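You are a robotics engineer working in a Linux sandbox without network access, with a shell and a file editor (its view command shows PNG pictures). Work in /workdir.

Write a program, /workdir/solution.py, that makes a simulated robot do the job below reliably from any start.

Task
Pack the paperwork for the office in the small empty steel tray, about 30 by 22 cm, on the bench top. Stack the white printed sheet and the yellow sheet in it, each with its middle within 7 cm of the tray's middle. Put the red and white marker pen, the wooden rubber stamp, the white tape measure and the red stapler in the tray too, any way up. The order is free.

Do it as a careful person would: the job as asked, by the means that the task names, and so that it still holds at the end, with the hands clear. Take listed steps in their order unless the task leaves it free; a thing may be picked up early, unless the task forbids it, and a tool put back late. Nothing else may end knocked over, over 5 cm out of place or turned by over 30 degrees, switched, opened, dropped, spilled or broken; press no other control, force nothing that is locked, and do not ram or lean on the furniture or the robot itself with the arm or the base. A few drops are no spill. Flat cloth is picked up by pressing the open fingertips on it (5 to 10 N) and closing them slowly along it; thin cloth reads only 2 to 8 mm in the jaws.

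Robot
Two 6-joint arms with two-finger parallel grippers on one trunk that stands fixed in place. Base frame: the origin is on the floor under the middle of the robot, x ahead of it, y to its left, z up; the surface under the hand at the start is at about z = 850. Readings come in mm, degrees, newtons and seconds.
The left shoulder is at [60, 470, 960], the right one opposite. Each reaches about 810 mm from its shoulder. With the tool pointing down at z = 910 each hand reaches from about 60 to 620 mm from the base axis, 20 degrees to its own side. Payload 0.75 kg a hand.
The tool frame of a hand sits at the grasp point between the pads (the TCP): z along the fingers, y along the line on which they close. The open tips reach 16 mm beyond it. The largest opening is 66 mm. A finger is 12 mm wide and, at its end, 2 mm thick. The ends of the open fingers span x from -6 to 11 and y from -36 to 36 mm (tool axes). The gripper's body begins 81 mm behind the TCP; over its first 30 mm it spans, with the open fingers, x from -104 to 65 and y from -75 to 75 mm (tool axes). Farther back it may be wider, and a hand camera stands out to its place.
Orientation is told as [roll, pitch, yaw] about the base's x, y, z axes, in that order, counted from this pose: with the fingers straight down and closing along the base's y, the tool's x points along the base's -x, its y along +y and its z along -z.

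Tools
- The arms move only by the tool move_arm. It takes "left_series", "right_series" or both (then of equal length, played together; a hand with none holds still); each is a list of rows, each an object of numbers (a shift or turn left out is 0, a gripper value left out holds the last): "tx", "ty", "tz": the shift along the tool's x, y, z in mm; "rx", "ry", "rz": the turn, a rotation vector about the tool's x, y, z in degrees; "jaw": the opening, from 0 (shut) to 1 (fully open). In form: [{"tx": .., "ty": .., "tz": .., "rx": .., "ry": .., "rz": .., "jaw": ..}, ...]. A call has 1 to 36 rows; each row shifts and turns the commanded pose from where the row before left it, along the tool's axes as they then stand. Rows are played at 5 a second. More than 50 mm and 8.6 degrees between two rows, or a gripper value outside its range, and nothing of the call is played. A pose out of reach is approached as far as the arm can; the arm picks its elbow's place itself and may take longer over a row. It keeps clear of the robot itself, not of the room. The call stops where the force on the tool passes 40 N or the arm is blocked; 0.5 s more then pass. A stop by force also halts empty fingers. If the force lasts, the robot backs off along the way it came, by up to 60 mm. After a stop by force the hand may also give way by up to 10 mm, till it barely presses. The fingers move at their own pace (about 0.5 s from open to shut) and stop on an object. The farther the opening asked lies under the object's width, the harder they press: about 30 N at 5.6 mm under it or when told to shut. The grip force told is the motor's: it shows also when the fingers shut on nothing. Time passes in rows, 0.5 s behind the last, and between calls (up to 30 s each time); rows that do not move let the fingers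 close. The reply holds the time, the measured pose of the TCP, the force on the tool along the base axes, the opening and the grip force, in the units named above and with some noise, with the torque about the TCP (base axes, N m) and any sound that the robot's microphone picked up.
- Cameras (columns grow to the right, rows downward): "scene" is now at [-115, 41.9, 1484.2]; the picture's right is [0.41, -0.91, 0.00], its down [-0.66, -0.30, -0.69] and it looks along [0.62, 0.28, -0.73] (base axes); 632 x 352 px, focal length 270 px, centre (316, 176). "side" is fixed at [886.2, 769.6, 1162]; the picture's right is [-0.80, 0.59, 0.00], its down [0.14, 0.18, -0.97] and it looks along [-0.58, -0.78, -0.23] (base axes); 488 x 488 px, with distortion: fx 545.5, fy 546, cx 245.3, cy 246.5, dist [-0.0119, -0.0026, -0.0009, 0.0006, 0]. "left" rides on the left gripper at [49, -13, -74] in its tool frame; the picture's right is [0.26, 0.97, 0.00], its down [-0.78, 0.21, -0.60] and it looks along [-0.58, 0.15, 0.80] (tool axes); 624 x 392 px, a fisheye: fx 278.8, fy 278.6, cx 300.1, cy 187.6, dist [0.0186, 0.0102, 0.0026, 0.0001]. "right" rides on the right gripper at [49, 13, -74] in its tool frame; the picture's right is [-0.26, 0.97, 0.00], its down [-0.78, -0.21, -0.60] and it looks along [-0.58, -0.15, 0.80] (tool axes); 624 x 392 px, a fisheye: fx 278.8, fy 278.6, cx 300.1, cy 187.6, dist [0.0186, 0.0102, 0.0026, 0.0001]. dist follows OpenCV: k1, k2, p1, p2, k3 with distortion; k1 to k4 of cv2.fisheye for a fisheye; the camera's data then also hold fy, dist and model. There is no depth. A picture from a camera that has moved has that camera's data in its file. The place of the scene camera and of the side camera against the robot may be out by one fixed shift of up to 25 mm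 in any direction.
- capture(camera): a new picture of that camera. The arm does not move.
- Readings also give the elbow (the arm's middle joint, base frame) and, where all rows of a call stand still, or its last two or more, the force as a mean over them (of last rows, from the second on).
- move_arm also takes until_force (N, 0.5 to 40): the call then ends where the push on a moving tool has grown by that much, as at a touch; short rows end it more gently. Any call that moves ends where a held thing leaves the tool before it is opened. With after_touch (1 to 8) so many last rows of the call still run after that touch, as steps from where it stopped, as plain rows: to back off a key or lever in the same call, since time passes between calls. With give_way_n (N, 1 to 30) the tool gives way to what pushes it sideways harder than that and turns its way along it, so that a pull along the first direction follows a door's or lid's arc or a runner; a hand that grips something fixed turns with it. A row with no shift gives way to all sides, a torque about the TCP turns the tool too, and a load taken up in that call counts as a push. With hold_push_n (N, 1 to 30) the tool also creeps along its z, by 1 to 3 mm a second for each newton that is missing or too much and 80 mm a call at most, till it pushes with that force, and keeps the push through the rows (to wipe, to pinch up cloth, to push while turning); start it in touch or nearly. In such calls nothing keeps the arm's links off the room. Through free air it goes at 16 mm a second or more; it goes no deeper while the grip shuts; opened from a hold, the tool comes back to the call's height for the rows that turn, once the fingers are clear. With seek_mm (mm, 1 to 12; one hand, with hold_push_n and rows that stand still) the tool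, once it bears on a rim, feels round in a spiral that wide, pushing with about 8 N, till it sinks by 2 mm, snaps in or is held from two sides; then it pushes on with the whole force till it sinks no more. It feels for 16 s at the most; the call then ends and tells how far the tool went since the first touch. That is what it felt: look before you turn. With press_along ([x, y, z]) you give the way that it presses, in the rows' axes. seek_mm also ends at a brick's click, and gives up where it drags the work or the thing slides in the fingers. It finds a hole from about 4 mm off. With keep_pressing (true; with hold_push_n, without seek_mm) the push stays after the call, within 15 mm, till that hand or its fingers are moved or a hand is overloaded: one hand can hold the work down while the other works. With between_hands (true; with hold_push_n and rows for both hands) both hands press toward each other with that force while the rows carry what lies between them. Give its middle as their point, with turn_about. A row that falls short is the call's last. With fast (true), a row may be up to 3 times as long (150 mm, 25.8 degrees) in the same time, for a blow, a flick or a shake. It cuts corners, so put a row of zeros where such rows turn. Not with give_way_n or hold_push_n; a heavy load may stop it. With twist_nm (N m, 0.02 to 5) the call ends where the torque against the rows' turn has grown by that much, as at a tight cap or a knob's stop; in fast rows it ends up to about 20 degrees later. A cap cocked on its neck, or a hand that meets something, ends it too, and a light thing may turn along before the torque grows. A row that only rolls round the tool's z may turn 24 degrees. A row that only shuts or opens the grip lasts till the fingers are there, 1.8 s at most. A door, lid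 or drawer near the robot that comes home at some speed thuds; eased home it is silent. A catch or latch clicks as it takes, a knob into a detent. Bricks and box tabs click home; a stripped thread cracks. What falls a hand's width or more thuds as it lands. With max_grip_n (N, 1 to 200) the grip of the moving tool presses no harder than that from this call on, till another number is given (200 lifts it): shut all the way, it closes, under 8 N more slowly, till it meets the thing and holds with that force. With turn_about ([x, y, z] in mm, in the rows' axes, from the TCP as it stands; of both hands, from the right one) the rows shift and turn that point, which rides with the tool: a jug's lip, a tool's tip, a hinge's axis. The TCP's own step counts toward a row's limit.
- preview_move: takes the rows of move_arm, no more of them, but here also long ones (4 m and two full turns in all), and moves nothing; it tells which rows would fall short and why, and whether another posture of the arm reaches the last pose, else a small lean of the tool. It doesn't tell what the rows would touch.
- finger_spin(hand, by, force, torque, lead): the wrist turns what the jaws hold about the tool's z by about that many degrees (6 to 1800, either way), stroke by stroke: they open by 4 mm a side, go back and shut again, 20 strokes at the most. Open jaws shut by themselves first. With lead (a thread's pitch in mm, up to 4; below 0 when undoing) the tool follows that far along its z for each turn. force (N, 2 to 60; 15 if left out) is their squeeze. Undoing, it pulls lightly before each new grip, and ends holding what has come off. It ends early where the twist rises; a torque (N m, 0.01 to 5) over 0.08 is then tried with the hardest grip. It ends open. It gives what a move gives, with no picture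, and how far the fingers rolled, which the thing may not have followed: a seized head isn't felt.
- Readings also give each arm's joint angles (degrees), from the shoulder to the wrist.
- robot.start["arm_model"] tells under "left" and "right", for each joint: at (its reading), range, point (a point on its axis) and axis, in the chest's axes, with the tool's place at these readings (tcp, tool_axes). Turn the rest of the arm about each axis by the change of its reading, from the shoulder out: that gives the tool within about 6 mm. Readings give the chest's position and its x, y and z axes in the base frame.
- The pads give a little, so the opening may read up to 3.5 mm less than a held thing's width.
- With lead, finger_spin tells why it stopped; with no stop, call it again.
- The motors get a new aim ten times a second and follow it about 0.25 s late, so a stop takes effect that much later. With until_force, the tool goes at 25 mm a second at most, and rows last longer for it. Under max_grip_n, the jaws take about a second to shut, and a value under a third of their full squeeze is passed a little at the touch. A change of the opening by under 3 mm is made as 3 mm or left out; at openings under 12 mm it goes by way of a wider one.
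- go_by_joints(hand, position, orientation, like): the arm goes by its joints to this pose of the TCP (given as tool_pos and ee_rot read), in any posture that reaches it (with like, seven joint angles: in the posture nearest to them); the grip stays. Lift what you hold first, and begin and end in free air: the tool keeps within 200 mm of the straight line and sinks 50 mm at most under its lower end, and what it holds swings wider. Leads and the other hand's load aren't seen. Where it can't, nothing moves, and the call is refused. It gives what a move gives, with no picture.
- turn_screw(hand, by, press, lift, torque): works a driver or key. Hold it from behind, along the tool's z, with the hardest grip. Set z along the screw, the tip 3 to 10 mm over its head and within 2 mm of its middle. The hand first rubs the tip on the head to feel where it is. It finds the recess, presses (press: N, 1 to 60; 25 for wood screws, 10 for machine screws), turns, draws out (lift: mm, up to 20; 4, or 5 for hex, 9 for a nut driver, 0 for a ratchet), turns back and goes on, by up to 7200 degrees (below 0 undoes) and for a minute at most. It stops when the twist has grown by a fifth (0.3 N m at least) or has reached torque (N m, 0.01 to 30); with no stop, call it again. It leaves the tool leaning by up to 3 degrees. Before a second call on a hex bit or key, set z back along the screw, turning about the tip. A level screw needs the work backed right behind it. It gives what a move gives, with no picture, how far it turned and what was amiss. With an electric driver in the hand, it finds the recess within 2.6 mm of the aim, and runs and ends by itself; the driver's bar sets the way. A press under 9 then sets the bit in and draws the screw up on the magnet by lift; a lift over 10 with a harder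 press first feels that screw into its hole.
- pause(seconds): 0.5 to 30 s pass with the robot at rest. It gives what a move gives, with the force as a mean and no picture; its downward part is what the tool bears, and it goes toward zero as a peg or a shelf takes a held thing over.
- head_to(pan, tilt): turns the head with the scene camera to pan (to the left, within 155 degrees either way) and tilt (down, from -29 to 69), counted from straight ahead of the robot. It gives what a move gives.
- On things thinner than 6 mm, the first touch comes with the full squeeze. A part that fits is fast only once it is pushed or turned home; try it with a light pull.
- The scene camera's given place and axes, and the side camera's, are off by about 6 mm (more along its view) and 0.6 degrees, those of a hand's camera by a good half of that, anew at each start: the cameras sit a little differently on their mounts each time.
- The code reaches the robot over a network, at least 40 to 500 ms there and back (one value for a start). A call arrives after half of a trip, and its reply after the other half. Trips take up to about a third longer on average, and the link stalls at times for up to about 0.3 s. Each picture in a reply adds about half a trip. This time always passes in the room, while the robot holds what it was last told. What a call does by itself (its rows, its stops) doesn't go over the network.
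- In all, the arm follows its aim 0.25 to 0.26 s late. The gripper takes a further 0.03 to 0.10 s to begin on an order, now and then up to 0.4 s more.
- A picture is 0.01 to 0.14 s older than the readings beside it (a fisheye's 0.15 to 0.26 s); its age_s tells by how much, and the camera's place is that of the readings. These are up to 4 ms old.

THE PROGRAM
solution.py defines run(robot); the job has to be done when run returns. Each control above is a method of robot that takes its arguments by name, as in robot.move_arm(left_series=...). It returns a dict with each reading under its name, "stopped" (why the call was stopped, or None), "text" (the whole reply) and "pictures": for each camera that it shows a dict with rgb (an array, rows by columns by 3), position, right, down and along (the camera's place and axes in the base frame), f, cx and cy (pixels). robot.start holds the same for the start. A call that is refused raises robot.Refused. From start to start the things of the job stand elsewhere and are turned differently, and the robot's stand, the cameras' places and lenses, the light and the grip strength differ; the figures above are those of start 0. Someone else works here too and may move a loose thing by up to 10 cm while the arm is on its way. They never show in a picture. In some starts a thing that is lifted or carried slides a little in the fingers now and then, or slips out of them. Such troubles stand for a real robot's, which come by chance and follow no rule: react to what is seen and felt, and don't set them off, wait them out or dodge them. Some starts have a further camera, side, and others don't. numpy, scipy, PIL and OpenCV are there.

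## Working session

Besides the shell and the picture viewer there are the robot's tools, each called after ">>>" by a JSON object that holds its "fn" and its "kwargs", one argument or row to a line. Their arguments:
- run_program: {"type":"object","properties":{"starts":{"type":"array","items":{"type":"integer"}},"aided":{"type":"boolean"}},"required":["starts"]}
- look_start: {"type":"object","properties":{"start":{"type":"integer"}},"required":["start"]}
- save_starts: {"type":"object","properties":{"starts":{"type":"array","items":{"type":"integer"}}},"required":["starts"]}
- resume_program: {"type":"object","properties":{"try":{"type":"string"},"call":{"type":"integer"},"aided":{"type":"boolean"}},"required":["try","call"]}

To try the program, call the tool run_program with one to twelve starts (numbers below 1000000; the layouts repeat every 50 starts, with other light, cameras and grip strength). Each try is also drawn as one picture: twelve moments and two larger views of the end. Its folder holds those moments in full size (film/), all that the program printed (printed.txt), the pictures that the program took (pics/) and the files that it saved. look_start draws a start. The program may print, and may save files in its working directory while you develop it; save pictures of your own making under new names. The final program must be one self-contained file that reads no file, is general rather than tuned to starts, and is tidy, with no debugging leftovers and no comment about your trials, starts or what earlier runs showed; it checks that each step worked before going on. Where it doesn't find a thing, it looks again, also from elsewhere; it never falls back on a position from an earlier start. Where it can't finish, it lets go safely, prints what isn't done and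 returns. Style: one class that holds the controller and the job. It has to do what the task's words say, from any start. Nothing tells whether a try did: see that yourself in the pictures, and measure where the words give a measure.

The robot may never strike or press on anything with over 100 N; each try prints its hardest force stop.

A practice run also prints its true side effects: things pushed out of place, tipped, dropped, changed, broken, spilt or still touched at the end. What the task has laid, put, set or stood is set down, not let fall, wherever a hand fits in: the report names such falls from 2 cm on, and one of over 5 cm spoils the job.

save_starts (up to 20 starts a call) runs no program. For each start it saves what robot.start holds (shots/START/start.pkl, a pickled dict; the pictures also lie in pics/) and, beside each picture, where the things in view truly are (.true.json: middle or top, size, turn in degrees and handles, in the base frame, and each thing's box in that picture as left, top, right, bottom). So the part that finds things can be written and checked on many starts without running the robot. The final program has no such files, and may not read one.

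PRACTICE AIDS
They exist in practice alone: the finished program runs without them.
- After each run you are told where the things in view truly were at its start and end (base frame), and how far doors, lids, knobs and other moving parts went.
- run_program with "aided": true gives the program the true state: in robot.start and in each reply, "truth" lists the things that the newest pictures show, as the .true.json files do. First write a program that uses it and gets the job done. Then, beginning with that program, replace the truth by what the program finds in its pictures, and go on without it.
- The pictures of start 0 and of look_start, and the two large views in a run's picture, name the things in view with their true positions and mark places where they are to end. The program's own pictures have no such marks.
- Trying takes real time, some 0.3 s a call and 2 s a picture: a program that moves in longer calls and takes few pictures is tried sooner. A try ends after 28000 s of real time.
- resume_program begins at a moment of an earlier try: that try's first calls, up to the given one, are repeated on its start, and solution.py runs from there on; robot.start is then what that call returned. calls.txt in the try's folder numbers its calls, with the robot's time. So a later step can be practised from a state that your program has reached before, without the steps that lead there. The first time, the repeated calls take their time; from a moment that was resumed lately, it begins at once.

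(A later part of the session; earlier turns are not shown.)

```bash
cd /workdir && cat src/00_head.py src/10_motion.py
```

```text
"""Packs two sheets, a marker, a stamp, a tape measure and a stapler into the steel tray.

Lengths are in mm, angles in degrees and places in the robot's base frame, unless noted.
"""
from functools import lru_cache
from itertools import combinations, product
from types import SimpleNamespace

import cv2
import numpy as np
from scipy import ndimage
from scipy.spatial.transform import Rotation

BENCH = 850.0
HANDS = ("left", "right")

# The arms. Joints: waist, shoulder, elbow, forearm roll, wrist pitch, wrist roll.
SIDE = {"left": -1, "right": 1}
SHOULDER = {hand: np.array([60.0, -470.0 * SIDE[hand], 960.0]) for hand in HANDS}
UPPER_ARM, FOREARM, HAND_LENGTH, ARM_BEND = 305.85, 300.0, 199.75, 11.23
JOINT_LOW = np.array([-60, -60, 22, -150, 10, -171])
JOINT_HIGH = np.array([100, 67, 165, 150, 120, 171])
JOINT_FRICTION = np.array([0.1, 0.85, 0.7, 0.1, 0.5, 0.3])
JOINT_STIFFNESS = np.array([4600.0, 4000.0])  # N mm per degree, shoulder and elbow
FULL_OPENING, FINGERTIP = 66.0, 16.0
FINGER = np.array([(x, y, z) for xs, thickness, z in (((-3, 8), 3, 16), ((-36, 29), 24, -48), ((-36, 29), 24, -58))
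                   for x in xs for y in (0, thickness)], float)
PARKED = np.array([-8.0, -12.0, 96.0, 0.0, 96.0, 0.0])
SURVEY = np.array([
    [0, -12, 88, 0, 108, 0], [20, 0, 100, -20, 58, 30], [58, 5, 72, -8, 104, 10], [50, 10, 84, 22, 66, -110],
    [32, 18, 60, -18, 94, -85], [28, 32, 50, 15, 112, -10], [52, 20, 60, 18, 94, 85], [8, 12, 66, 15, 96, 95],
    [-18, 28, 48, 0, 70, 168], [-2, 38, 42, -8, 50, 165], [12, 26, 50, 12, 76, 150], [22, 38, 42, 8, 50, 160],
    [32, 26, 50, -10, 72, 168], [44, 36, 44, 10, 56, 155]], float)
# The rest of the hand, as balls in the tool's axes: rail, camera, bracket and wrist.
BODY = np.array([(x, y, -84, 13) for x in (-14, 14) for y in range(-66, 67, 22)]
                + [(x, y, -74, 11) for x in (40, 56) for y in (-13, 13)]
                + [(x, y, z, 15) for x, z in ((-92, -103), (-68, -113), (-92, -122)) for y in (-24, 0, 24)]
                + [(0, 0, z, 40) for z in (-130, -165, -200)], float)
PAD = np.array([2.5, 0.0, 5.0])
TRAVEL_HEIGHT, HOVER, CARRY_GAP = BENCH + 150, 70.0, 18.0
EASY_REACH, FULL_REACH = 575.0, 594.0  # from shoulder to wrist
SHEET_HOVER, SHEET_SPREAD, SHEET_LEEWAY = 155.0, 60.0, 55.0
SHEET_PRESS = 12.0  # N
ATTEMPTS, NEARBY = 8, 170.0

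# Calibration: how far joint offsets and camera mounts are expected to be out, for hand cameras and the head's.
OFFSET_SPREAD = {True: [1, 0.3, 0.4, 4, 2, 2, 3, 3, 3, 0.3, 0.3, 0.3], False: [1] * 6 + [15, 15, 15, 0.7, 0.7, 0.7]}
SLACK_SPREAD = [0.6, 0.6, 0.6, 0.08, 0.08, 0.08]
PIXEL_SHIFT = 0.5

# The map of the bench.
CELL, MAP_ORIGIN, MAP_SHAPE = 2.0, np.array([150.0, -650.0]), (376, 651)
LAYER, LAYERS = 5.0, 30

# The things, built of parts: colour, the axes in which the part is round, its middle, its half sizes, its pitch.
TRAY_HALF, TRAY_RIM, TRAY_FLOOR = np.array([150.0, 110.0]), 45.0, 3.0
PARTS = {
    "tray": [("edge", "", (149, 0, 44), (2.5, 102, 1), 0), ("edge", "", (-149, 0, 44), (2.5, 102, 1), 0),
             ("edge", "", (0, 109, 44), (142, 2.5, 1), 0), ("edge", "", (0, -109, 44), (142, 2.5, 1), 0)],
    "sheet": [("white", "", (0, 0, 0), (105, 74, 0), 0)],
    "print": [("ink", "", (0, 0, 10), (88, 60, 0), 0)],
    "stapler": [("red", "", (0, 0, 46), (68, 15.5, 8), 7), ("dark", "", (0, 0, 5), (74, 18, 5), 0)],
    "tape measure": [("dark", "xz", (0, 0, 32), (35, 15, 33), 0), ("dark", "", (0, 0, 15), (35, 15, 16), 0),
                     ("white", "xz", (0, 17, 31), (28, 1, 28), 0), ("white", "xz", (0, -17, 31), (28, 1, 28), 0),
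                     ("white", "xyz", (23, 0, 59), (10, 8, 4), 40), ("dark", "", (0, -18.5, 31), (19, 0, 13), 0)],
    "stamp": [("wood", "", (0, 0, 10), (30, 15, 10), 0), ("wood", "xy", (0, 0, 36), (8, 8, 16), 0),
              ("wood", "xyz", (0, 0, 61), (15.5, 15.5, 17), 0)],
    "marker": [("red", "yz", (44, 0, 9), (23.5, 9, 9), 0), ("red", "yz", (-64, 0, 9), (3.5, 8, 8), 0),
               ("white", "yz", (-21, 0, 9), (39.5, 8, 8), 0)]}
SHEETS = ("white sheet", "yellow sheet")
SOLIDS = ("tape measure", "marker", "stapler", "stamp")
ITEMS = SHEETS + SOLIDS
# The ways a thing can lie, as roll and pitch.
ATTITUDES = {
    "tray": [(0, 0)], "sheet": [(0, 0)], "print": [(0, 0)], "marker": [(0, 0)], "stamp": [(0, 0), (90, 0)],
    "stapler": [(0, 0), (90, 0), (-90, 0)], "tape measure": [(0, 0), (90, 0)]}
GOOD_MATCH = {"tray": 0.38, "sheet": 0.5, "print": 0.3, "marker": 0.55, "stamp": 0.55, "stapler": 0.5, "tape measure": 0.45}
YELLOW_TINT = 0.2
GUESSES = {"tray": 1, "sheet": 1, "print": 1, "marker": 6, "stamp": 6, "stapler": 3, "tape measure": 25}
# Where a thing can be gripped: point, the axis along which the fingers close (None for any), width, penalty.
GRIPS = {
    "sheet": [((x, y, 0), 0, 6, (x / 16) ** 2 + (y / 14) ** 2) for x in (0, -15, 15, -30, 30) for y in (0, -15, 15)],
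    "marker": [((x, 0, 9), 1, 17, abs(x) / 12) for x in (0, -15, 15, -35, 35)],
    "stamp": [((0, 0, 60), None, 31, 0)],
    "stapler": [((x, 0, 41 - x / 8), 1, 33, ((x - 5) / 22) ** 2) for x in (5, -15, 25, -40, 50)]
    + [((25, 0, 26), 2, 52, 0)],
    "tape measure": [((0, 0, 42), 1, 34, 0), ((0, 0, 53), 1, 34, 1), ((-16, 0, 48), 1, 34, 2), ((16, 0, 48), 1, 34, 2)]}


class Packer:
    """The controller and the job."""

    def __init__(self, robot):
        self.robot = robot
        self.reply = robot.start
        self.offsets = {camera: np.zeros(12) for camera in HANDS + ("scene",)}
        self.aim = {hand: self.read_pose(hand) for hand in HANDS}
        self.goal = {hand: self.joints(hand) for hand in HANDS}
        self.lead, self.trim = ({hand: np.zeros(6) for hand in HANDS} for _ in range(2))
        self.things, self.ground, self.front = {}, np.zeros(MAP_SHAPE), np.inf
        self.mount = {}
        for hand in HANDS:
            place, axes = self.read_pose(hand)
            picture = robot.start["pictures"][hand]
            self.mount[hand] = (axes.T @ (picture["position"] - place), axes.T @ self.picture_axes(picture))

    # ------------------------------------------------------------------ kinematics

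    @staticmethod
    def turn(axis, degrees):
        """Rotation matrices about x, y or z, for one angle or an array of them."""
        angle = np.radians(degrees)
        k = "xyz".index(axis)
        i, j = (k + 1) % 3, (k + 2) % 3
        matrix = np.zeros(np.shape(angle) + (3, 3))
        matrix[..., k, k] = 1
        matrix[..., i, i] = matrix[..., j, j] = np.cos(angle)
        matrix[..., j, i] = np.sin(angle)
        matrix[..., i, j] = -np.sin(angle)
        return matrix

    @staticmethod
    def twist(vector):
        return Rotation.from_rotvec(vector, degrees=True).as_matrix()

    @staticmethod
    def untwist(matrix):
        return Rotation.from_matrix(matrix).as_rotvec(degrees=True)

    def forward(self, hand, joints):
        """The tool's place and axes at these joint angles."""
        q, side = np.moveaxis(np.asarray(joints, float), -1, 0), SIDE[hand]
        waist = self.turn("z", side * q[0])
        upper = waist @ self.turn("y", q[1] + ARM_BEND)
        lower = waist @ self.turn("y", q[1] + q[2])
        axes = lower @ self.turn("z", side * q[3]) @ self.turn("y", q[4]) @ self.turn("z", side * q[5])
        place = SHOULDER[hand] + upper[..., 2] * UPPER_ARM + lower[..., 2] * FOREARM + axes[..., 2] * HAND_LENGTH
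        return place, axes

    def inverse(self, hand, place, axes):
        """Joint angles for tool poses, and whether each pose is within reach."""
        side = SIDE[hand]
        x, y, z = np.moveaxis(place - axes[..., 2] * HAND_LENGTH - SHOULDER[hand], -1, 0)
        cosine = (x * x + y * y + z * z - UPPER_ARM ** 2 - FOREARM ** 2) / (2 * UPPER_ARM * FOREARM)
        bend = np.arccos(np.clip(cosine, -1, 1))
        lean = np.arctan2(np.hypot(x, y), z) - np.arctan2(FOREARM * np.sin(bend), UPPER_ARM + FOREARM * np.cos(bend))
        waist, lean, bend = np.degrees([np.arctan2(y, x), lean, bend])
        wrist = np.swapaxes(self.turn("z", waist) @ self.turn("y", lean + bend), -1, -2) @ axes
        joints = np.stack([
            side * waist, lean - ARM_BEND, bend + ARM_BEND,
            side * np.degrees(np.arctan2(wrist[..., 1, 2], wrist[..., 0, 2])),
            np.degrees(np.arccos(np.clip(wrist[..., 2, 2], -1, 1))),
            side * np.degrees(np.arctan2(wrist[..., 2, 1], -wrist[..., 2, 0]))], -1)
        read = joints - self.offsets[hand][:6]
        return joints, ((read >= JOINT_LOW) & (read <= JOINT_HIGH)).all(-1)

    # ------------------------------------------------------------------ readings

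    def read_pose(self, hand):
        """The tool's pose as the motors tell it."""
        turned = Rotation.from_euler("xyz", self.reply[hand + "_ee_rot"], degrees=True).as_matrix()
        return np.array(self.reply[hand + "_tool_pos"], float), turned @ self.turn("y", 180)

    def read_joints(self, hand):
        return np.delete(np.array(self.reply[hand + "_joint angles"], float), 2)

    def joints(self, hand):
        return self.read_joints(hand) + self.offsets[hand][:6]

    def pose(self, hand):
        """The tool's pose, corrected by the calibration."""
        return self.forward(hand, self.joints(hand))

    def opening(self, hand):
        return self.reply[hand + "_width"]

    # ------------------------------------------------------------------ motion

    def play(self, hand, rows):
        """Plays rows; False if the robot refused or stopped them."""
        for first in range(0, len(rows), 36):
            try:
                self.reply = self.robot.move_arm(**{hand + "_series": rows[first:first + 36]})
            except self.robot.Refused:
                self.reply = dict(self.reply, stopped="refused")
            if self.reply["stopped"]:
                self.aim[hand], self.goal[hand] = self.read_pose(hand), self.joints(hand)
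                self.lead[hand] = np.zeros(6)
                return False
        return True

    def take_up_lag(self, hand):
        """In free air: counts from where the arm really is, so that the next move makes up for its lag."""
        self.trim[hand] += self.goal[hand] - self.joints(hand)
        self.goal[hand] = self.joints(hand)

    def follow(self, hand, path):
        """Moves through a list of joint angles, aiming ahead of each joint by what its friction holds back."""
        rows = []
        for joints in path:
            self.lead[hand] = np.clip(self.lead[hand] + (joints - self.goal[hand]) / 0.3, -1, 1)
            self.goal[hand] = joints
            ahead = self.lead[hand] * JOINT_FRICTION + self.trim[hand]
            place, axes = self.forward(hand, joints - self.offsets[hand][:6] + ahead)
            last_place, last_axes = self.aim[hand]
            swing = self.untwist(last_axes.T @ axes)
            parts = int(max(np.linalg.norm(place - last_place) / 49, np.linalg.norm(swing) / 8.5)) + 1
            for part in range(parts):
                shift = (last_axes @ self.twist(swing * part / parts)).T @ (place - last_place)
                rows.append(dict(zip(("tx", "ty", "tz", "rx", "ry", "rz"), (np.r_[shift, swing] / parts).tolist())))
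            self.aim[hand] = place, axes
        return self.play(hand, rows)

    @staticmethod
    def ease(steps):
        """Shares of a way that takes so many steps at full speed, with a gentle start and end."""
        count = int(np.ceil(steps)) + 2
        speed = np.minimum(np.minimum(np.arange(1, count + 1), np.arange(count, 0, -1) - 0.5), 3)
        return np.cumsum(speed) / speed.sum()

    def even_path(self, hand, stations):
        """A path through a list of joint angles along which the tool moves at an even pace."""
        corners = [self.goal[hand], *stations]
        path = np.concatenate([np.linspace(a, b, 6) for a, b in zip(corners, corners[1:])])
        places, axes = self.forward(hand, path)
        turns = np.linalg.norm(self.untwist(np.swapaxes(axes[:-1], 1, 2) @ axes[1:]), axis=1)
        steps = np.r_[0, np.cumsum(np.maximum(np.linalg.norm(np.diff(places, axis=0), axis=1) / 40, turns / 7.8))]
        moments = self.ease(steps[-1]) * steps[-1]
        return np.array([np.interp(moments, steps, angles) for angles in path.T]).T

    def hop(self, hand, joints):
        """Goes to these joint angles first up and then down.

        Where shoulder and elbow of a stretched arm turn opposite ways, their friction reads as a large force.
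        """
        top = joints.copy()
        top[1:3] = np.minimum(self.goal[hand], joints)[1:3] - 2
        for way, station in ((-1, top), (1, joints)):
            self.lead[hand][1:3] = way
            if not self.follow(hand, self.even_path(hand, [station])):
                return False
        return True

    def pass_along(self, hand, path):
        """Follows a path through free air, hopping on after a stop unless the arm is blocked or its load is gone."""
        moving, opening = True, self.opening(hand)
        for _ in range(6):
            if moving and self.follow(hand, path):
                return True
            if "blocked" in self.reply["stopped"] or self.opening(hand) < opening / 2:
                break
            if moving:
                path = path[min(abs(path - self.goal[hand]).sum(1).argmin() + 3, len(path) - 1):]
            moving = self.hop(hand, path[0])
        return False

    def lifted(self, hand, joints):
        """These joint angles with the shoulder raised until the whole hand is at travelling height."""
        tries = joints - np.outer(np.arange(0, 40, 0.5), np.eye(6)[1])
        places, axes = self.forward(hand, tries)
        balls = self.hand_balls(FULL_OPENING)
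        return tries[np.argmax((places[:, 2:] + axes[:, 2] @ balls[:, :3].T - balls[:, 3]).min(1) > TRAVEL_HEIGHT)]

    def travel(self, hand, joints):
        """Goes up, over and down to these joint angles, with the other arm out of the way."""
        other = HANDS[hand == "left"]
        if abs(self.goal[other] - PARKED).max() > 10 and joints is not PARKED:
            self.travel(other, PARKED)
        self.trim[hand] = np.zeros(6)
        if self.goal[hand][2] < min(42, joints[2] - 8):
            self.hop(hand, self.goal[hand] + (50 - self.goal[hand][2]) * np.array([0, -0.7, 1, 0, -0.3, 0]))
        stations = [self.lifted(hand, station) for station in np.linspace(self.goal[hand], joints, 9)]
        return self.pass_along(hand, self.even_path(hand, stations + [joints]))

    def line_to(self, hand, place, axes, step):
        """Moves the tool along a straight line, as far as it reaches."""
        start, start_axes = self.forward(hand, self.goal[hand])
        swing = self.untwist(start_axes.T @ axes)
        shares = self.ease(max(np.linalg.norm(place - start) / step, np.linalg.norm(swing) / 6))[:, None]
        path, reached = self.inverse(hand, start + shares * (place - start), start_axes @ self.twist(shares * swing))
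        path = path[np.logical_and.accumulate(reached)]
        return len(path) > 0 and self.follow(hand, path) and reached.all()

    def set_opening(self, hand, opening, step=FULL_OPENING):
        """Moves the fingers, by no less than the step in each row."""
        rows = max(int(abs(opening - self.opening(hand)) / step), 1)
        openings = np.linspace(self.opening(hand), opening, rows + 1)[1:]
        return self.play(hand, [{"jaw": float(np.clip(o / FULL_OPENING, 0, 1))} for o in openings])

    def press(self, hand, force):
        """Bears down with shoulder and elbow alone, so that the wrist keeps both fingertips level."""
        joints = self.goal[hand].copy()
        reach = np.linalg.norm((self.forward(hand, joints)[0] - SHOULDER[hand])[:2])
        levers = np.array([reach, reach - UPPER_ARM * np.sin(np.radians(joints[1] + ARM_BEND))])
        joints[1:3] += force * levers / JOINT_STIFFNESS
        self.lead[hand] *= [0, 1, 1, 0, 0, 0]
        return self.follow(hand, np.linspace(self.goal[hand], joints, 4)[1:])
```

```bash
cd /workdir && cat src/20_camera.py src/30_find.py src/40_map.py
```

```text
    # ------------------------------------------------------------------ cameras

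    @staticmethod
    def picture_axes(picture):
        return Rotation.from_matrix(np.array([picture["right"], picture["down"], picture["along"]]).T).as_matrix()

    def look(self, camera):
        """Takes a picture and returns it as a view with its calibrated camera pose."""
        picture = self.robot.capture(camera=camera)["pictures"][camera]
        view = SimpleNamespace(
            camera=camera, rgb=np.ascontiguousarray(picture["rgb"], np.uint8),
            focal=np.array([picture["f"], picture.get("fy", picture["f"])]),
            centre=np.array([picture["cx"], picture["cy"]]) - PIXEL_SHIFT,
            fisheye=picture["dist"] if picture.get("model") == "fisheye" else None,
            given=(np.array(picture["position"], float), self.picture_axes(picture)),
            joints=self.read_joints(camera) if camera in HANDS else None)
        view.place, view.axes = self.camera_pose(view, self.offsets.get(camera), np.zeros(6))
        view.clear = self.clear_pixels(view, self.reply.get(camera + "_width"))
        return view

    def camera_pose(self, view, offsets, slack):
        """Where a view was taken, given joint offsets (6), mount errors (6) and a slack of its own (6)."""
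        place, axes = view.given
        if view.camera in HANDS:
            tool, tool_axes = self.forward(view.camera, view.joints + offsets[:6])
            mount, mount_axes = self.mount[view.camera]
            place, axes = tool + tool_axes @ mount, tool_axes @ mount_axes
        return place + axes @ (offsets[6:9] + slack[:3]), axes @ self.twist(offsets[9:] + slack[3:])

    @staticmethod
    def project(view, points):
        """Pixel coordinates of points."""
        local = (np.asarray(points, np.float32) - view.place.astype(np.float32)) @ view.axes.astype(np.float32)
        if view.fisheye is None:
            scale = 1 / np.maximum(local[..., 2], 1)
        else:
            radius = np.hypot(local[..., 0], local[..., 1]) + 1e-6
            angle = np.arctan2(radius, local[..., 2])
            square = angle * angle
            k1, k2, k3, k4 = map(float, view.fisheye)
            scale = angle * (1 + square * (k1 + square * (k2 + square * (k3 + square * k4)))) / radius
        return local[..., :2] * scale[..., None] * view.focal.astype(np.float32) + view.centre.astype(np.float32)

    @staticmethod
    def sample(image, pixels):
        """The image's values at a two-dimensional array of pixel coordinates; zero outside."""
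        return cv2.remap(image, np.ascontiguousarray(pixels, np.float32), None, cv2.INTER_LINEAR)

    @staticmethod
    def grid(height):
        """The cells of the map of the bench, as points at one height."""
        x, y = np.meshgrid(*(MAP_ORIGIN[k] + CELL * np.arange(MAP_SHAPE[k]) for k in range(2)), indexing="ij")
        return np.stack([x, y, np.full_like(x, height)], -1).astype(np.float32)

    def clear_pixels(self, view, opening):
        """The pixels that show neither the fingers nor the black corners of a fisheye picture."""
        clear = np.ones(view.rgb.shape[:2], np.uint8)
        if view.camera in HANDS:
            rows, columns = np.indices(clear.shape)
            clear *= np.hypot(columns - view.centre[0], rows - view.centre[1]) < 1.1 * view.focal[0]
            place, axes = self.forward(view.camera, view.joints + self.offsets[view.camera][:6])
            finger = np.r_[FINGER, FINGER[-4:] - (0, 0, 35)] + (0, opening / 2, 0)
            for side, first in product((1, -1), (0, 4, 8)):
                corners = finger[first:first + 8] * (1, side, 1)
                outline = self.project(view, place + ((corners + corners[:, None]) / 2).reshape(-1, 3) @ axes.T)
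                cv2.fillConvexPoly(clear, cv2.convexHull(outline.astype(np.int32)), 0)
        return cv2.erode(clear, np.ones((13, 13)))

    # ------------------------------------------------------------------ calibration

    def bench_texture(self, view):
        """The view laid on the bench top, with its contrast evened out, and where it is usable."""
        points = self.grid(BENCH)
        pixels, rays = self.project(view, points), points - view.place
        grey = np.log(cv2.cvtColor(view.rgb, cv2.COLOR_RGB2GRAY).astype(np.float32) + 8)
        grey = self.sample(cv2.GaussianBlur(grey, (0, 0), 0.6), pixels)
        band = cv2.GaussianBlur(grey, (0, 0), 1) - cv2.GaussianBlur(grey, (0, 0), 3)
        band /= np.sqrt(cv2.GaussianBlur(band * band, (0, 0), 4) + 1e-4)
        steep = np.hypot(rays[..., 0], rays[..., 1]) < -1.6 * rays[..., 2]
        usable = cv2.erode(self.sample(view.clear, pixels) * steep, np.ones((9, 9)))
        return band * usable, usable

    @staticmethod
    def match_patches(first, second, search, half=14, spacing=14):
        """Pairs of map cells at which two bench textures show the same spot."""
        shared = cv2.erode(first[1] & second[1], np.ones((2 * half + 1, 2 * half + 1)), borderValue=0)
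        padded = np.pad(second[0], search)
        pairs = []
        for i, j in np.argwhere(shared[::spacing, ::spacing]) * spacing:
            patch = first[0][i - half:i + half + 1, j - half:j + half + 1]
            area = padded[i - half:i + half + 2 * search + 1, j - half:j + half + 2 * search + 1]
            score = cv2.matchTemplate(area, patch, cv2.TM_CCOEFF_NORMED)
            u, v = np.unravel_index(score.argmax(), score.shape)
            peak = score[u, v]
            if peak < 0.55 or min(u, v) == 0 or max(u, v) == 2 * search:
                continue
            du, dv = (0.5 * (a - b) / (a + b - 2 * peak - 1e-6)
                      for a, b in (score[[u - 1, u + 1], v], score[u, [v - 1, v + 1]]))
            score[max(u - 2, 0):u + 3, max(v - 2, 0):v + 3] = 0
            if score.max() < peak - 0.15:
                pairs.append([[i, j], [i + u + du - search, j + v + dv - search]])
        return np.reshape(pairs, (-1, 2, 2))

    def calibrate(self, views):
        """Finds the joint offsets and camera errors under which all views agree on the bench's texture."""
        slack = np.zeros((len(views), 6))
        for search in (26, 6):
            textures = [self.bench_texture(view) for view in views]
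            owners, rays = [], []
            for pair in combinations(range(len(views)), 2):
                cells = self.match_patches(textures[pair[0]], textures[pair[1]], search)
                points = np.insert(cells * CELL + MAP_ORIGIN, 2, BENCH, axis=2)
                owners += [pair] * len(cells)
                rays += list(np.stack([(points[:, k] - views[n].place) @ views[n].axes for k, n in enumerate(pair)], 1))
            if len(owners) < 30:
                return False
            misses = self.adjust(views, slack, np.array(owners), np.array(rays))
            for view, own in zip(views, slack):
                view.place, view.axes = self.camera_pose(view, self.offsets[view.camera], own)
        return np.median(misses) < 2

    def adjust(self, views, slack, owners, rays):
        """Robust least squares on pairs of rays that should meet on the bench; returns by how much they miss."""
        cameras = list(self.offsets)
        spread = np.r_[np.ravel([OFFSET_SPREAD[camera in HANDS] for camera in cameras]),
                       np.tile(SLACK_SPREAD, len(views))]
        columns = np.array([np.r_[12 * cameras.index(view.camera) + np.arange(12),
                                  12 * len(cameras) + 6 * n + np.arange(6)] for n, view in enumerate(views)])[owners]

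        def hits(nudge):
            poses = [self.camera_pose(view, self.offsets[view.camera] + nudge[:12], own + nudge[12:])
                     for view, own in zip(views, slack)]
            places, axes = (np.array(part)[owners] for part in zip(*poses))
            ways = np.einsum("nkij,nkj->nki", axes, rays)
            return (places + ways * (BENCH - places[..., 2:]) / ways[..., 2:])[..., :2]

        for tolerance in (30, 15, 8, 4, 2, 1, 1, 1):
            spots = hits(np.zeros(18))
            errors = spots[:, 0] - spots[:, 1]
            misses = np.linalg.norm(errors, axis=1)
            slopes = np.zeros((len(owners), 2, len(spread)))
            for k, nudge in enumerate(np.eye(18) * 1e-3):
                change = (hits(nudge) - spots) * 1e3
                for end, sign in enumerate((1, -1)):
                    slopes[np.arange(len(owners)), :, columns[:, end, k]] += sign * change[:, end]
            weights = 1 / np.hypot(tolerance, misses)
            slopes = (slopes * weights[:, None, None]).reshape(-1, len(spread))
            values = np.r_[np.ravel(list(self.offsets.values())), slack.ravel()]
            values -= np.linalg.solve(slopes.T @ slopes + np.diag(spread ** -2),
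                                      slopes.T @ (errors * weights[:, None]).ravel() + values / spread ** 2)
            self.offsets = dict(zip(cameras, values[:12 * len(cameras)].reshape(-1, 12)))
            slack[:] = values[12 * len(cameras):].reshape(-1, 6)
        return misses

    def survey(self):
        """Looks over the whole bench with the head and with each hand."""
        for hand in HANDS:
            self.travel(hand, PARKED)
            self.set_opening(hand, FULL_OPENING)
        self.reply = self.robot.head_to(pan=3, tilt=48)
        views = [self.look("scene")]
        for hand, joints in product(HANDS, SURVEY):
            self.travel(hand, joints)
            views.append(self.look(hand))
        return views

    def look_around(self, spot):
        """Three views of a spot from above, with the nearer hand."""
        hand = HANDS[int(spot[1] < 0)]
        target = np.r_[spot, BENCH] - SHOULDER[hand]
        reach, heading = np.hypot(*target[:2]), np.degrees(np.arctan2(target[1], target[0]))
        views = []
        for aside, back, roll in ((-50, 40, -125), (0, 110, 0), (50, 40, 125))[::1 if self.goal[hand][5] < 0 else -1]:
            wrist = self.turn("z", heading) @ (np.clip(reach - back, 200, 505), aside, 285)
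            x, y, z = target - wrist
            axes = self.turn("z", np.degrees(np.arctan2(y, x))) @ self.turn("y", np.degrees(np.arctan2(np.hypot(x, y), z)))
            joints = self.inverse(hand, SHOULDER[hand] + wrist + axes[:, 2] * HAND_LENGTH, axes)[0]
            self.travel(hand, np.clip(np.r_[joints[:5], roll], JOINT_LOW, JOINT_HIGH))
            views.append(self.look(hand))
        return views

    # ------------------------------------------------------------------ finding things

    def colours(self, view):
        """For each colour of the models, how strongly each pixel shows it, judged against the grey of the bench."""
        if not hasattr(view, "colours"):
            logs = np.log(view.rgb.astype(np.float32) + 8)
            pixels = self.project(view, self.grid(BENCH)[50:280:4, ::4])
            samples = self.sample(logs, pixels)[self.sample(view.clear, pixels) > 0]
            red, green, blue = cv2.split(logs - np.median(samples if len(samples) else logs[view.clear > 0], 0))
            light, redness, yellowness = (red + green + blue) / 3, red - green, green - blue
            slope = ndimage.gaussian_gradient_magnitude(light, 0.8)
            view.light = cv2.GaussianBlur(light, (0, 0), 0.7)
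            strokes = cv2.morphologyEx(view.light, cv2.MORPH_BLACKHAT, np.ones((5, 5)))
            strokes *= view.light + strokes > 0.15
            disc = cv2.getStructuringElement(cv2.MORPH_ELLIPSE, (25, 25))
            blocks = cv2.morphologyEx(cv2.morphologyEx(strokes, cv2.MORPH_CLOSE, disc), cv2.MORPH_OPEN, disc)
            strengths = {
                "ink": blocks / 0.02 - 0.8,
                "yellow": cv2.blur(yellowness, (3, 3)) / 0.25,
                "red": (redness - abs(yellowness) - 0.15) / 0.3,
                "wood": np.min([redness - 0.03, yellowness - 0.08, 0.42 - redness, 0.62 - yellowness], 0) / 0.08,
                "dark": (1 - np.tanh(light / 0.35 + 1)) / 2 - np.maximum(redness - 0.15, 0) / 0.2,
                "white": (light + 0.1) / 0.6,
                "edge": cv2.GaussianBlur(slope / (slope + 0.05), (0, 0), 1)}
            view.colours = {colour: np.uint8(255 * np.clip(value, 0, 1)) for colour, value in strengths.items()}
        return view.colours

    @lru_cache(maxsize=None)
    def shape(self, kind, spacing=None):
        """A thing's parts as colours and surface points: so far apart, or else just enough for their outlines."""
        parts = []
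        for colour, rounded, middle, half, pitch in PARTS[kind]:
            rounded = np.array([axis in rounded for axis in "xyz"])
            counts = 2 + 3 * rounded if spacing is None else 2 + np.int32(np.multiply(half, 2 / spacing))
            points = np.array(list(product(*(np.linspace(-1, 1, count) for count in counts))))
            points = points[abs(points).max(1) == 1]
            if rounded.any():
                ring = points[:, rounded]
                points[:, rounded] *= (abs(ring).max(1) / (np.linalg.norm(ring, axis=1) + 1e-9))[:, None]
            parts.append((colour, middle + (points * half) @ self.turn("y", pitch).T))
        return parts

    def outline(self, kind, spacing=None):
        return np.concatenate([points for _, points in self.shape(kind, spacing)])

    def surface(self, thing, spacing=None):
        return thing.place + self.outline(thing.kind, spacing) @ thing.axes.T

    def lay(self, kind, attitude, spot=(0, 0), yaw=0.0):
        """A thing resting on the bench with its middle over a spot."""
        axes = self.turn("y", attitude[1]) @ self.turn("x", attitude[0])
        points = self.outline(kind) @ axes.T
        foot = np.r_[(points.min(0) + points.max(0))[:2] / 2, min(points[:, 2].min(), 0)]
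        parts = [(colour, points @ axes.T - foot) for colour, points in self.shape(kind)]
        radius = np.linalg.norm((points - foot)[:, :2], axis=1).max()
        return SimpleNamespace(
            kind=kind, attitude=attitude, spot=np.array(spot, float), yaw=yaw, parts=parts, score=0.0,
            place=np.r_[spot, BENCH] - self.turn("z", yaw) @ foot, axes=self.turn("z", yaw) @ axes,
            level=max(parts[0][1][:, 2].mean(), parts[0][1][:, 2].max() - 8), radius=radius, halo=max(6, radius / 10))

    def patterns(self, thing, yaws, eye, cell):
        """How a thing looks from an eye at each yaw, as part numbers drawn on the plane at the thing's level."""
        outlines, depths = [], []
        for _, points in thing.parts:
            rays = points @ self.turn("z", -yaws) - eye
            outlines.append((eye + rays * (thing.level - eye[2]) / np.minimum(rays[..., 2:], -30))[..., :2] / cell)
            depths.append(np.linalg.norm(rays.mean(1), axis=1))
        half = int(max(abs(outline).max() for outline in outlines) + thing.halo / cell) + 1
        drawings = np.zeros((len(yaws), 2 * half + 1, 2 * half + 1), np.uint8)
        for n, drawing in enumerate(drawings):
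            for k in np.argsort([-depth[n] for depth in depths]):
                hull = cv2.convexHull(np.int32(16 * (outlines[k][n, :, ::-1] + half)))
                cv2.fillConvexPoly(drawing, hull, 1 + int(k), shift=4)
        return half, drawings

    @staticmethod
    def coloured(thing, drawings, colour):
        return np.array([False] + [part[0] == colour for part in thing.parts])[drawings]

    @staticmethod
    def contrast(image, mask, clear, halo):
        """For each shift of a mask, how clearly it stands out from its halo (up to 1); and how much is in sight."""
        reach = 2 * round(halo) + 1
        ring = (cv2.dilate(np.uint8(mask), np.ones((reach, reach))) > mask) & clear
        inside = mask & clear
        if not ring.any() or not inside.any():
            return 0.0, 0.0
        kernel, image = np.float32(inside / inside.sum() - ring / ring.sum()) / 2, np.float32(image) / 255
        step, mean, square = (cv2.matchTemplate(values, weights, cv2.TM_CCORR)
                              for values, weights in ((image, kernel), (image, abs(kernel)), (image ** 2, abs(kernel))))
        return step / np.sqrt(square - mean ** 2 + 0.01), min(ring.sum(), inside.sum())

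    def share_in_sight(self, view, thing):
        pixels = self.project(view, self.surface(thing, 20)[None])
        return self.sample(view.clear, pixels).mean()

    def fit(self, thing, views, yaws, search, cell, leash=np.inf):
        """The thing shifted and turned so that it matches the views best; a shift by the leash costs a full score."""
        yaws, steps = thing.yaw + np.array(yaws, float), round(search / cell)
        scores, weights = np.zeros((len(yaws), 2 * steps + 1, 2 * steps + 1)), np.full(len(yaws), 150 / cell ** 2)
        for view in views:
            half, drawings = self.patterns(thing, yaws, view.place - np.r_[thing.spot, BENCH], cell)
            cells = (np.moveaxis(np.indices([2 * (half + steps) + 1] * 2), 0, -1) - half - steps) * cell + thing.spot
            pixels = self.project(view, np.insert(cells, 2, BENCH + thing.level, axis=2))
            clear = self.sample(view.clear, pixels)
            for colour in dict(thing.parts):
                image = self.sample(self.colours(view)[colour], pixels) * clear
                for n, mask in enumerate(self.coloured(thing, drawings, colour)):
                    score, weight = self.contrast(image, mask, clear[steps:-steps, steps:-steps] > 0, thing.halo / cell)
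                    scores[n] += weight * score
                    weights[n] += weight
        scores /= weights[:, None, None]
        scores -= (((np.indices(scores.shape[1:]) - steps) * cell / leash) ** 2).sum(0)
        n, i, j = np.unravel_index(scores.argmax(), scores.shape)
        best = self.lay(thing.kind, thing.attitude, thing.spot + (np.array([i, j]) - steps) * cell, yaws[n] % 360)
        best.score = scores[n, i, j]
        return best

    def refine(self, thing, views):
        turn, flips = np.degrees(1 / thing.radius), (0, 180) if thing.radius < 100 else (0,)
        thing = self.fit(thing, views, np.add.outer(flips, turn * np.arange(-9, 10, 3)).ravel(), 16, 2.0)
        return self.fit(thing, views, turn * np.arange(-2, 3), 3, 1.0)

    def best_views(self, thing, views):
        """The few views that show a thing nearest and most fully."""
        rays = np.array([view.place - thing.place for view in views])
        shares = np.array([self.share_in_sight(view, thing) for view in views])
        worth = shares ** 2 * rays[:, 2] ** 2 / np.linalg.norm(rays, axis=1) ** 3
        return [views[n] for n in np.argsort(-worth)[:5] if shares[n] > 0.4]

    def guesses(self, thing, views, allowed, count):
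        """The likeliest places of a thing, judged by its main colour in a mosaic of the views."""
        points, cell, colour = self.grid(BENCH + thing.level)[::2, ::2], 2 * CELL, thing.parts[0][0]
        mosaic, weights = np.zeros(points.shape[:2]), np.full(points.shape[:2], 1e-9)
        for view in views:
            pixels, rays = self.project(view, points), view.place - points
            weight = self.sample(view.clear, pixels) * (rays[..., 2] / np.linalg.norm(rays, axis=2)) ** 3
            mosaic += weight * self.sample(self.colours(view)[colour], pixels)
            weights += weight
        yaws = np.arange(0, 360, 15) if thing.radius < 100 else np.arange(0, 180, 3)
        half, drawings = self.patterns(thing, yaws, np.array([0, 0, 1e5]), cell)
        mosaic = np.pad(mosaic / weights, half)
        pieces = [drawings == k for k in (1, 2, 3, 4)] if colour == "edge" else [self.coloured(thing, drawings, colour)]
        scores = np.array([np.min([self.contrast(mosaic, mask, True, thing.halo / cell)[0] for mask in masks], 0)
                           for masks in zip(*pieces)])
        best = np.where(allowed(points[..., :2]), scores.max(0), 0)
        for _ in range(count):
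            i, j = np.unravel_index(best.argmax(), best.shape)
            if best[i, j] > 0.04:
                yield self.lay(thing.kind, thing.attitude, points[i, j, :2], yaws[scores[:, i, j].argmax()])
            best[np.linalg.norm(points - points[i, j], axis=2) < 45] = 0

    def tint(self, thing, views):
        """How yellow the yellowest parts of a thing are."""
        values = [0.0]
        for view in self.best_views(thing, views):
            pixels = self.project(view, self.surface(thing, 10)[None])
            values += list(self.sample(self.colours(view)["yellow"], pixels)[self.sample(view.clear, pixels) > 0])
        return np.percentile(values, 90) / 255

    @staticmethod
    def good(match, share=1.0):
        return match is not None and match.score > share * GOOD_MATCH[match.kind]

    def find(self, kind, views, allowed):
        """The best match for a thing among the spots that are allowed, or None."""
        matches = []
        for attitude in ATTITUDES[kind]:
            for guess in self.guesses(self.lay(kind, attitude), views, allowed, GUESSES[kind]):
                chosen = self.best_views(guess, views)
                matches.append(self.fit(guess, chosen[:3], range(0, 360, 18), 39, 3.0) if guess.radius < 100 else guess)
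        matches = sorted(matches, key=lambda match: -match.score)[:2]
        matches = [self.refine(match, self.best_views(match, views)) for match in matches]
        return max(matches, key=lambda match: match.score, default=None)

    # ------------------------------------------------------------------ obstacles

    def background_pixels(self, view):
        """The clear pixels of a view that show neither a thing of the job nor the gap in front of the bench."""
        clear = view.clear.copy()
        solids = [self.surface(thing, 20) for thing in self.things.values()]
        solids = [np.r_[points, points * (1, 1, 0) + (0, 0, BENCH)] for points in solids]
        solids += [np.array(list(product((x, x + 100), (y, y + 100), [BENCH])))
                   for x in self.front - np.array([110, 210, 310]) for y in range(-900, 900, 100)]
        for points in solids:
            if ((points - view.place) @ view.axes[:, 2]).min() > 0:
                cv2.fillConvexPoly(clear, cv2.convexHull(np.int32(self.project(view, points))), 0)
        return cv2.erode(clear, np.ones((5, 5)))

    def disagreement(self, views, masks, height):
        """For each cell of the map, how unlike the views are in texture and brightness at this height."""
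        points, sums = self.grid(height), np.zeros((6,) + MAP_SHAPE, np.float32)
        for view, mask in zip(views, masks):
            pixels, rays = self.project(view, points), np.float32(view.place) - points
            light = self.sample(view.light, pixels)
            band = cv2.GaussianBlur(light, (0, 0), 0.8) - cv2.GaussianBlur(light, (0, 0), 2.2)
            band /= np.sqrt(cv2.GaussianBlur(band * band, (0, 0), 2.5) + 2e-5)
            steepness = rays[..., 2] / np.sqrt(np.einsum("ijk,ijk->ij", rays, rays))
            weight = cv2.erode(self.sample(mask, pixels), np.ones((7, 7))) * np.clip(3 * steepness - 1.2, 0, 1)
            light = np.tanh(light / 0.6)
            sums += weight, weight ** 2, weight * band, (weight * band) ** 2, weight * light, weight * light ** 2
        pairs = sums[0] ** 2 - sums[1] + 2
        likeness = (sums[2] ** 2 - sums[3]) / pairs
        spread = np.sqrt((sums[5] * sums[0] - sums[4] ** 2 + 0.12) / pairs)
        return cv2.GaussianBlur(0.6 * spread - likeness, (0, 0), 1.5)[::2, ::2], sums[0, ::2, ::2] > 1.5

    def map_ground(self, views):
        """The heights of everything else on the bench, by a plane sweep with semi-global smoothing."""
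        masks = [self.background_pixels(view) for view in views]
        costs, seen = map(np.dstack, zip(*(self.disagreement(views, masks, BENCH + LAYER * k) for k in range(26))))
        costs[..., 0] -= np.where(seen[..., 0], 0.06, 0.3)
        totals = np.zeros_like(costs)
        for quarter in range(4):
            run = np.zeros_like(np.rot90(costs, quarter)[0])
            for cost, total in zip(np.rot90(costs, quarter), np.rot90(totals, quarter)):
                run = cost + np.minimum(np.minimum(run, ndimage.minimum_filter1d(run, 3) + 0.15), 1)
                run -= run.min(1, keepdims=True)
                total += run
        heights = ndimage.grey_opening(LAYER * totals.argmin(2), 3)
        heights = heights.repeat(2, 0).repeat(2, 1)[:MAP_SHAPE[0], :MAP_SHAPE[1]]
        heights[(heights <= 2 * LAYER) | (self.tray_margin(self.grid(BENCH)) > -20)] = 0
        for thing in self.things.values():
            heights[self.cells(self.surface(thing, 1.3))] = 0
        return heights

    @staticmethod
    def cells(points):
        return tuple(np.clip(np.int32((points[..., k] - MAP_ORIGIN[k]) / CELL + 0.5), 0, MAP_SHAPE[k] - 1) for k in (0, 1))

    def distances(self, without=None):
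        """Distance to the nearest obstacle, in layers over the map; negative inside."""
        heights = self.ground.copy()
        for name, thing in self.things.items():
            if name != without and thing.kind != "sheet":
                points = self.surface(thing, 1.3)
                np.maximum.at(heights, self.cells(points), points[:, 2] - BENCH)
        field = np.full((LAYERS,) + MAP_SHAPE, 60, np.float32)
        for k in range(LAYERS):
            solid = np.uint8(heights > LAYER * max(k - 0.5, 0))
            outside, inside = (cv2.distanceTransform(mask, cv2.DIST_L2, 5) for mask in (1 - solid, solid))
            field[k] = np.minimum(field[k], CELL * np.minimum(outside, 30) - np.minimum(CELL * inside, solid * (heights - LAYER * k)))
            for above in range(1, min(LAYERS - k, 12)):
                field[k + above] = np.minimum(field[k + above], np.hypot(CELL * np.minimum(outside, 30), LAYER * above))
        return field

    @staticmethod
    def hand_balls(opening):
        """The hand as balls (x, y, z, radius) in the tool's axes."""
        edges = np.r_[np.linspace(FINGER[:4], FINGER[4:8], 10).reshape(-1, 3), FINGER[8:]] + (0, opening / 2, 0)
        return np.r_[np.insert(np.r_[edges, edges * (1, -1, 1)], 3, 0, axis=1), BODY]

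    def clearance(self, field, places, axes, balls):
        """For each tool pose, the least gap between the balls and an obstacle, or the hand's body and the bench."""
        points = np.float32(places)[:, None] + np.float32(balls[:, :3]) @ np.float32(np.swapaxes(axes, 1, 2))
        heights = points[..., 2] - BENCH
        gaps = field[(np.clip(np.int32(heights / LAYER + 0.5), 0, LAYERS - 1),) + self.cells(points)]
        gaps = gaps + np.maximum(heights - LAYER * LAYERS, 0)
        return (np.where(balls[:, 3] > 0, np.minimum(gaps, heights), gaps) - balls[:, 3]).min(1)
```

```bash
cd /workdir && cat tools/devtail.py tools/job.py tools/fault.py /tmp/faults.py tools/ev.sh tools/lg.sh; ls runs | tail -20
```

```text
import pickle, time
np.set_printoptions(precision=2,suppress=True,linewidth=200)
class Tap:
    def __init__(s,robot):
        s.r=robot;s.start=robot.start;s.Refused=robot.Refused;s.truth={};s.n=0;s.busy=None;s.upd(robot.start)
    def upd(s,o):
        t=o.get('truth') or []
        for x in (t['things'] if isinstance(t,dict) else t): 
            b=s.truth.get(x['name']);s.truth[x['name']]=x
            if b and 'centre' in x and x['name'] not in('stapler arm','mould of fresh concrete','concrete cube',s.busy) and not x['name'].startswith('goal') and np.linalg.norm(np.subtract(x['centre'],b['centre']))>7:
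                open('log.txt','a').write(f"   >> call {s.n} MOVED {x['name']} {b['centre']} -> {x['centre']} yaw {b.get('yaw')} -> {x.get('yaw')} tilt {x.get('tilt')}\n")
    def __getattr__(s,k):
        def f(**a):
            o=getattr(s.r,k)(**a);s.upd(o);s.n+=1
            ex={a:b for a,b in o.items() if b and not a.startswith(('left','right','chest','head')) and a not in('t','text','pictures','truth','taken','stops so far') and not a.startswith('stopped ')}
            if ex: open('log.txt','a').write(f'   !! call {s.n} {k} {ex}\n')
            return o
        return f
PEEK=False
NAMES={'tray':'sample tray','white sheet':'cube test sheet','yellow sheet':'delivery note','stapler':'stapler','tape measure':'tape measure','stamp':'rubber stamp','marker':'marker pen'}
class Dev(Packer):
    def __init__(s,robot):
        s.all=[];s.history=[];s.moves=[];super().__init__(Tap(robot));s.truth=s.robot.truth
    def note(s,*a):
        with open('log.txt','a') as f: print(f"[{s.robot.n} {s.reply['t']:.0f}s v{len(s.all)-1}]",*[round(float(x),2) if isinstance(x,(float,np.floating)) else x for x in a],file=f)
    def look(s,c):
        for u in s.all[:-36]+s.all[29:-6]:
            if not getattr(s,'stock',0): vars(u).pop('colours',None);vars(u).pop('light',None)
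        v=super().look(c);v.truth=dict(s.truth);v.reply={k:x for k,x in s.reply.items() if k not in('pictures','truth','text')};v.index=len(s.all);s.all.append(v);return v
    def state(s,h,tag=''):
        p,R=s.pose(h);g,G=s.forward(h,s.goal[h])
        s.note(tag,h,'at',p.round(1),'err',(p-g).round(1),s.untwist(R@G.T).round(1),'dq',s.joints(h)-s.goal[h],'F',s.reply[h+'_contact_force'],'w',s.opening(h),s.reply[h+'_grip_force'])
    def told(s,name,m):
        if m is None: return None
        o=f'{m.spot.round(0)} yaw {m.yaw:.0f} att {m.attitude[0]} score {m.score:.2f}'
        t=s.truth.get(NAMES[name])
        if t: o+=f" | truth d {(m.spot-t['centre'][:2]).round(0)} z {t['centre'][2]} yaw {t.get('yaw')} tilt {t.get('tilt')}"+(f" open {t['lies_open']} top {t['top_z']}" if 'lies_open' in t else '')
        return o
    def calibrate(s,views):
        r=super().calibrate(views);s.note('calibrated' if r else 'CALIBRATION False',s.offsets);return r
    def take_stock(s):
        s.stock=1;super().take_stock();s.stock=0;s.snapshot()
        for u in s.all: vars(u).pop('colours',None);vars(u).pop('light',None)
    def spot_in(s,name,*a):
        m=super().spot_in(name,*a);s.note('spot',name,name in s.things,s.told(name,s.things.get(name,m)));return m
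    def tint(s,t,v):
        r=super().tint(t,v);s.note('tint',t.kind,t.score,r);return r
    def confirm(s,name,v):
        t=s.things[name];r=super().confirm(name,v)
        if not r or name!='tray': s.note('confirm' if name!='tray' else 'check',name,r,s.told(name,s.fits[-2]),'shift',s.fits[-2].spot-t.spot,s.fits[-1].spot-t.spot)
        return r
    def fit(s,*a,**k):
        m=super().fit(*a,**k);s.fits=getattr(s,'fits',[])[-1:]+[m];return m
    def off_centre(s,t,v):
        r=super().off_centre(t,v)
        if r>10: s.note('off centre',r,r<30)
        return r
    def tray_moved(s,v):
        r=super().tray_moved(v)
        if r: s.note('TRAY MOVED',s.told('tray',s.things['tray']))
        return r
    def plan(s,name,*a):
        s.history.append((s.robot.n,dict(s.things)));t=time.process_time();p=super().plan(name,*a)
        if p: s.note('PLAN',name,p.hand,p.lean,p.cost,p.in_tray,p.end_spot.round(),round(p.turn),f'{time.process_time()-t:.0f}s')
        else: s.note('NOPLAN',name)
        return p
    def lower_to(s,h,*a):
        r=super().lower_to(h,*a);s.state(h,f'down {r}');return r
    def take(s,p):
        r=super().take(p);s.state(p.hand,f'held {r}');return r
    def haul(s,p):
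        super().haul(p);s.state(p.hand,'hauled')
    def lift(s,p):
        s.robot.busy=NAMES[p.name];r=super().lift(p);s.state(p.hand,f'lifted {r}');return r
    def deliver(s,p):
        r=super().deliver(p)
        if not r: s.state(p.hand,'delivered False')
        return r
    def let_go(s,p):
        super().let_go(p);s.robot.busy=None
    def play(s,h,rows):
        cmd=s.inverse(h,*s.aim[h])[0];q0=s.read_joints(h);ok=super().play(h,rows)
        s.moves.append((s.robot.n,h,len(rows),cmd,q0,s.read_joints(h),s.reply[h+'_contact_force'],ok,s.robot.busy));return ok
    def snapshot(s):
        s.world=dict(things=dict(s.things),front=s.front,ground=s.ground,offsets=dict(s.offsets))
    def dump(s):
        keep=('camera','rgb','focal','centre','fisheye','given','joints','place','axes','truth','reply','index')
        pickle.dump(dict(views=[{k:getattr(v,k) for k in keep} for v in s.all],offsets=s.offsets,mount=s.mount,history=s.history+[(s.robot.n,s.things)],moves=s.moves,world=getattr(s,'world',None)),open('data.pkl','wb'))
def run(robot):
    d=Dev(robot)
    try: experiment(d)
    finally: d.dump()
def experiment(d):
    d.do_job()
def experiment(d):
    key=d.truth['stapler']['centre'][:2]
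    faults=dict(min(FAULTS,key=lambda f:np.linalg.norm(np.subtract(f[0],key)))[1])
    d.note('faults',faults)
    along,take,deliver=d.pass_along,d.take,d.deliver
    def pass_along(h,path):
        name=[n for n in NAMES if NAMES[n]==d.robot.busy]
        f=faults.pop('drop '+name[0],None) if name else None
        if f is None: return along(h,path)
        along(h,path[:max(1,int(len(path)*f))]);w=d.opening(h)
        d.play(h,[{'jaw':(w+10)/66}]*3+[{'jaw':0}]*3);d.state(h,'FAULT dropped False');return False
    def take2(p):
        f=faults.pop('shift '+p.name,None)
        if f is not None:
            s=d.things[p.name].axes[:,:2]@f;p.place=p.place+s;d.note_shift(p.name,s[:2]);d.note('FAULT shift False')
            r=d.route(p);p.route=p.route if r is None else r
        return take(p)
    pack=d.pack
    def pack2(name):
        f=faults.pop('tray '+name,None)
        if f is not None:
            for n in list(filter(d.packed,ITEMS))+['tray']: d.note_shift(n,np.array(f))
            d.note('FAULT tray False')
        return pack(name)
    d.pass_along,d.take,d.pack=pass_along,take2,pack2
    d.do_job()
FAULTS=[((669,-159),{'drop stamp':0.4,'drop marker':0.5}),
((573,-107),{'drop white sheet':0.45,'drop stapler':0.3}),
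((604,-5),{'drop yellow sheet':0.25,'drop tape measure':0.3}),
((670,-168),{'tray white sheet':(50,-30),'drop stapler':0.55,'drop stamp':0.6}),
((594,-118),{'shift white sheet':(70,20),'shift stapler':(55,0),'drop tape measure':0.2}),
((641,0),{'drop yellow sheet':0.6,'shift marker':(45,0),'shift tape measure':(0,28)})]
#!/bin/bash
# events of runs
for r in "$@"; do r=$(basename $r); echo "== $r"; /workdir/tools/lg.sh $r 150 | sed -E 's/\.0([],])/\1/g; s/ (>>|!!) call/ */; s/MOVED //; s/move_arm \{.stopped.: .//; s/; the commanded.*//' | grep -E "^ \*|False|haul|NOPLAN|TRAY|^\[[0-9]{3}.* spot|^\[[7-9][0-9] .* spot" | grep -vE "^ \* [0-9]+ (cube|deliv)" | head -${N:-12}; done
#!/bin/bash
# compact log
sed -E 's/ dq \[[^]]*\]//; s/\[ +/[/g; s/ +/ /g; s/\. /  /g; s/\.\]/]/g; s/ +/ /g; s/the force on the tool passed.*/FORCE/; s/ yaw None//; s/ tilt None//; s/ -> None//' /workdir/runs/$1/log.txt | grep -vE "calibrated|MOVED (mould of|concrete)" | cut -c1-${2:-170}
012_start13
012_start14
012_start15
012_start2
012_start3
012_start6
012_start7
012_start8
013_start10
013_start14
013_start2
013_start3
013_start6
013_start8
014_start11
014_start12
014_start16
014_start17
014_start18
014_start19
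```

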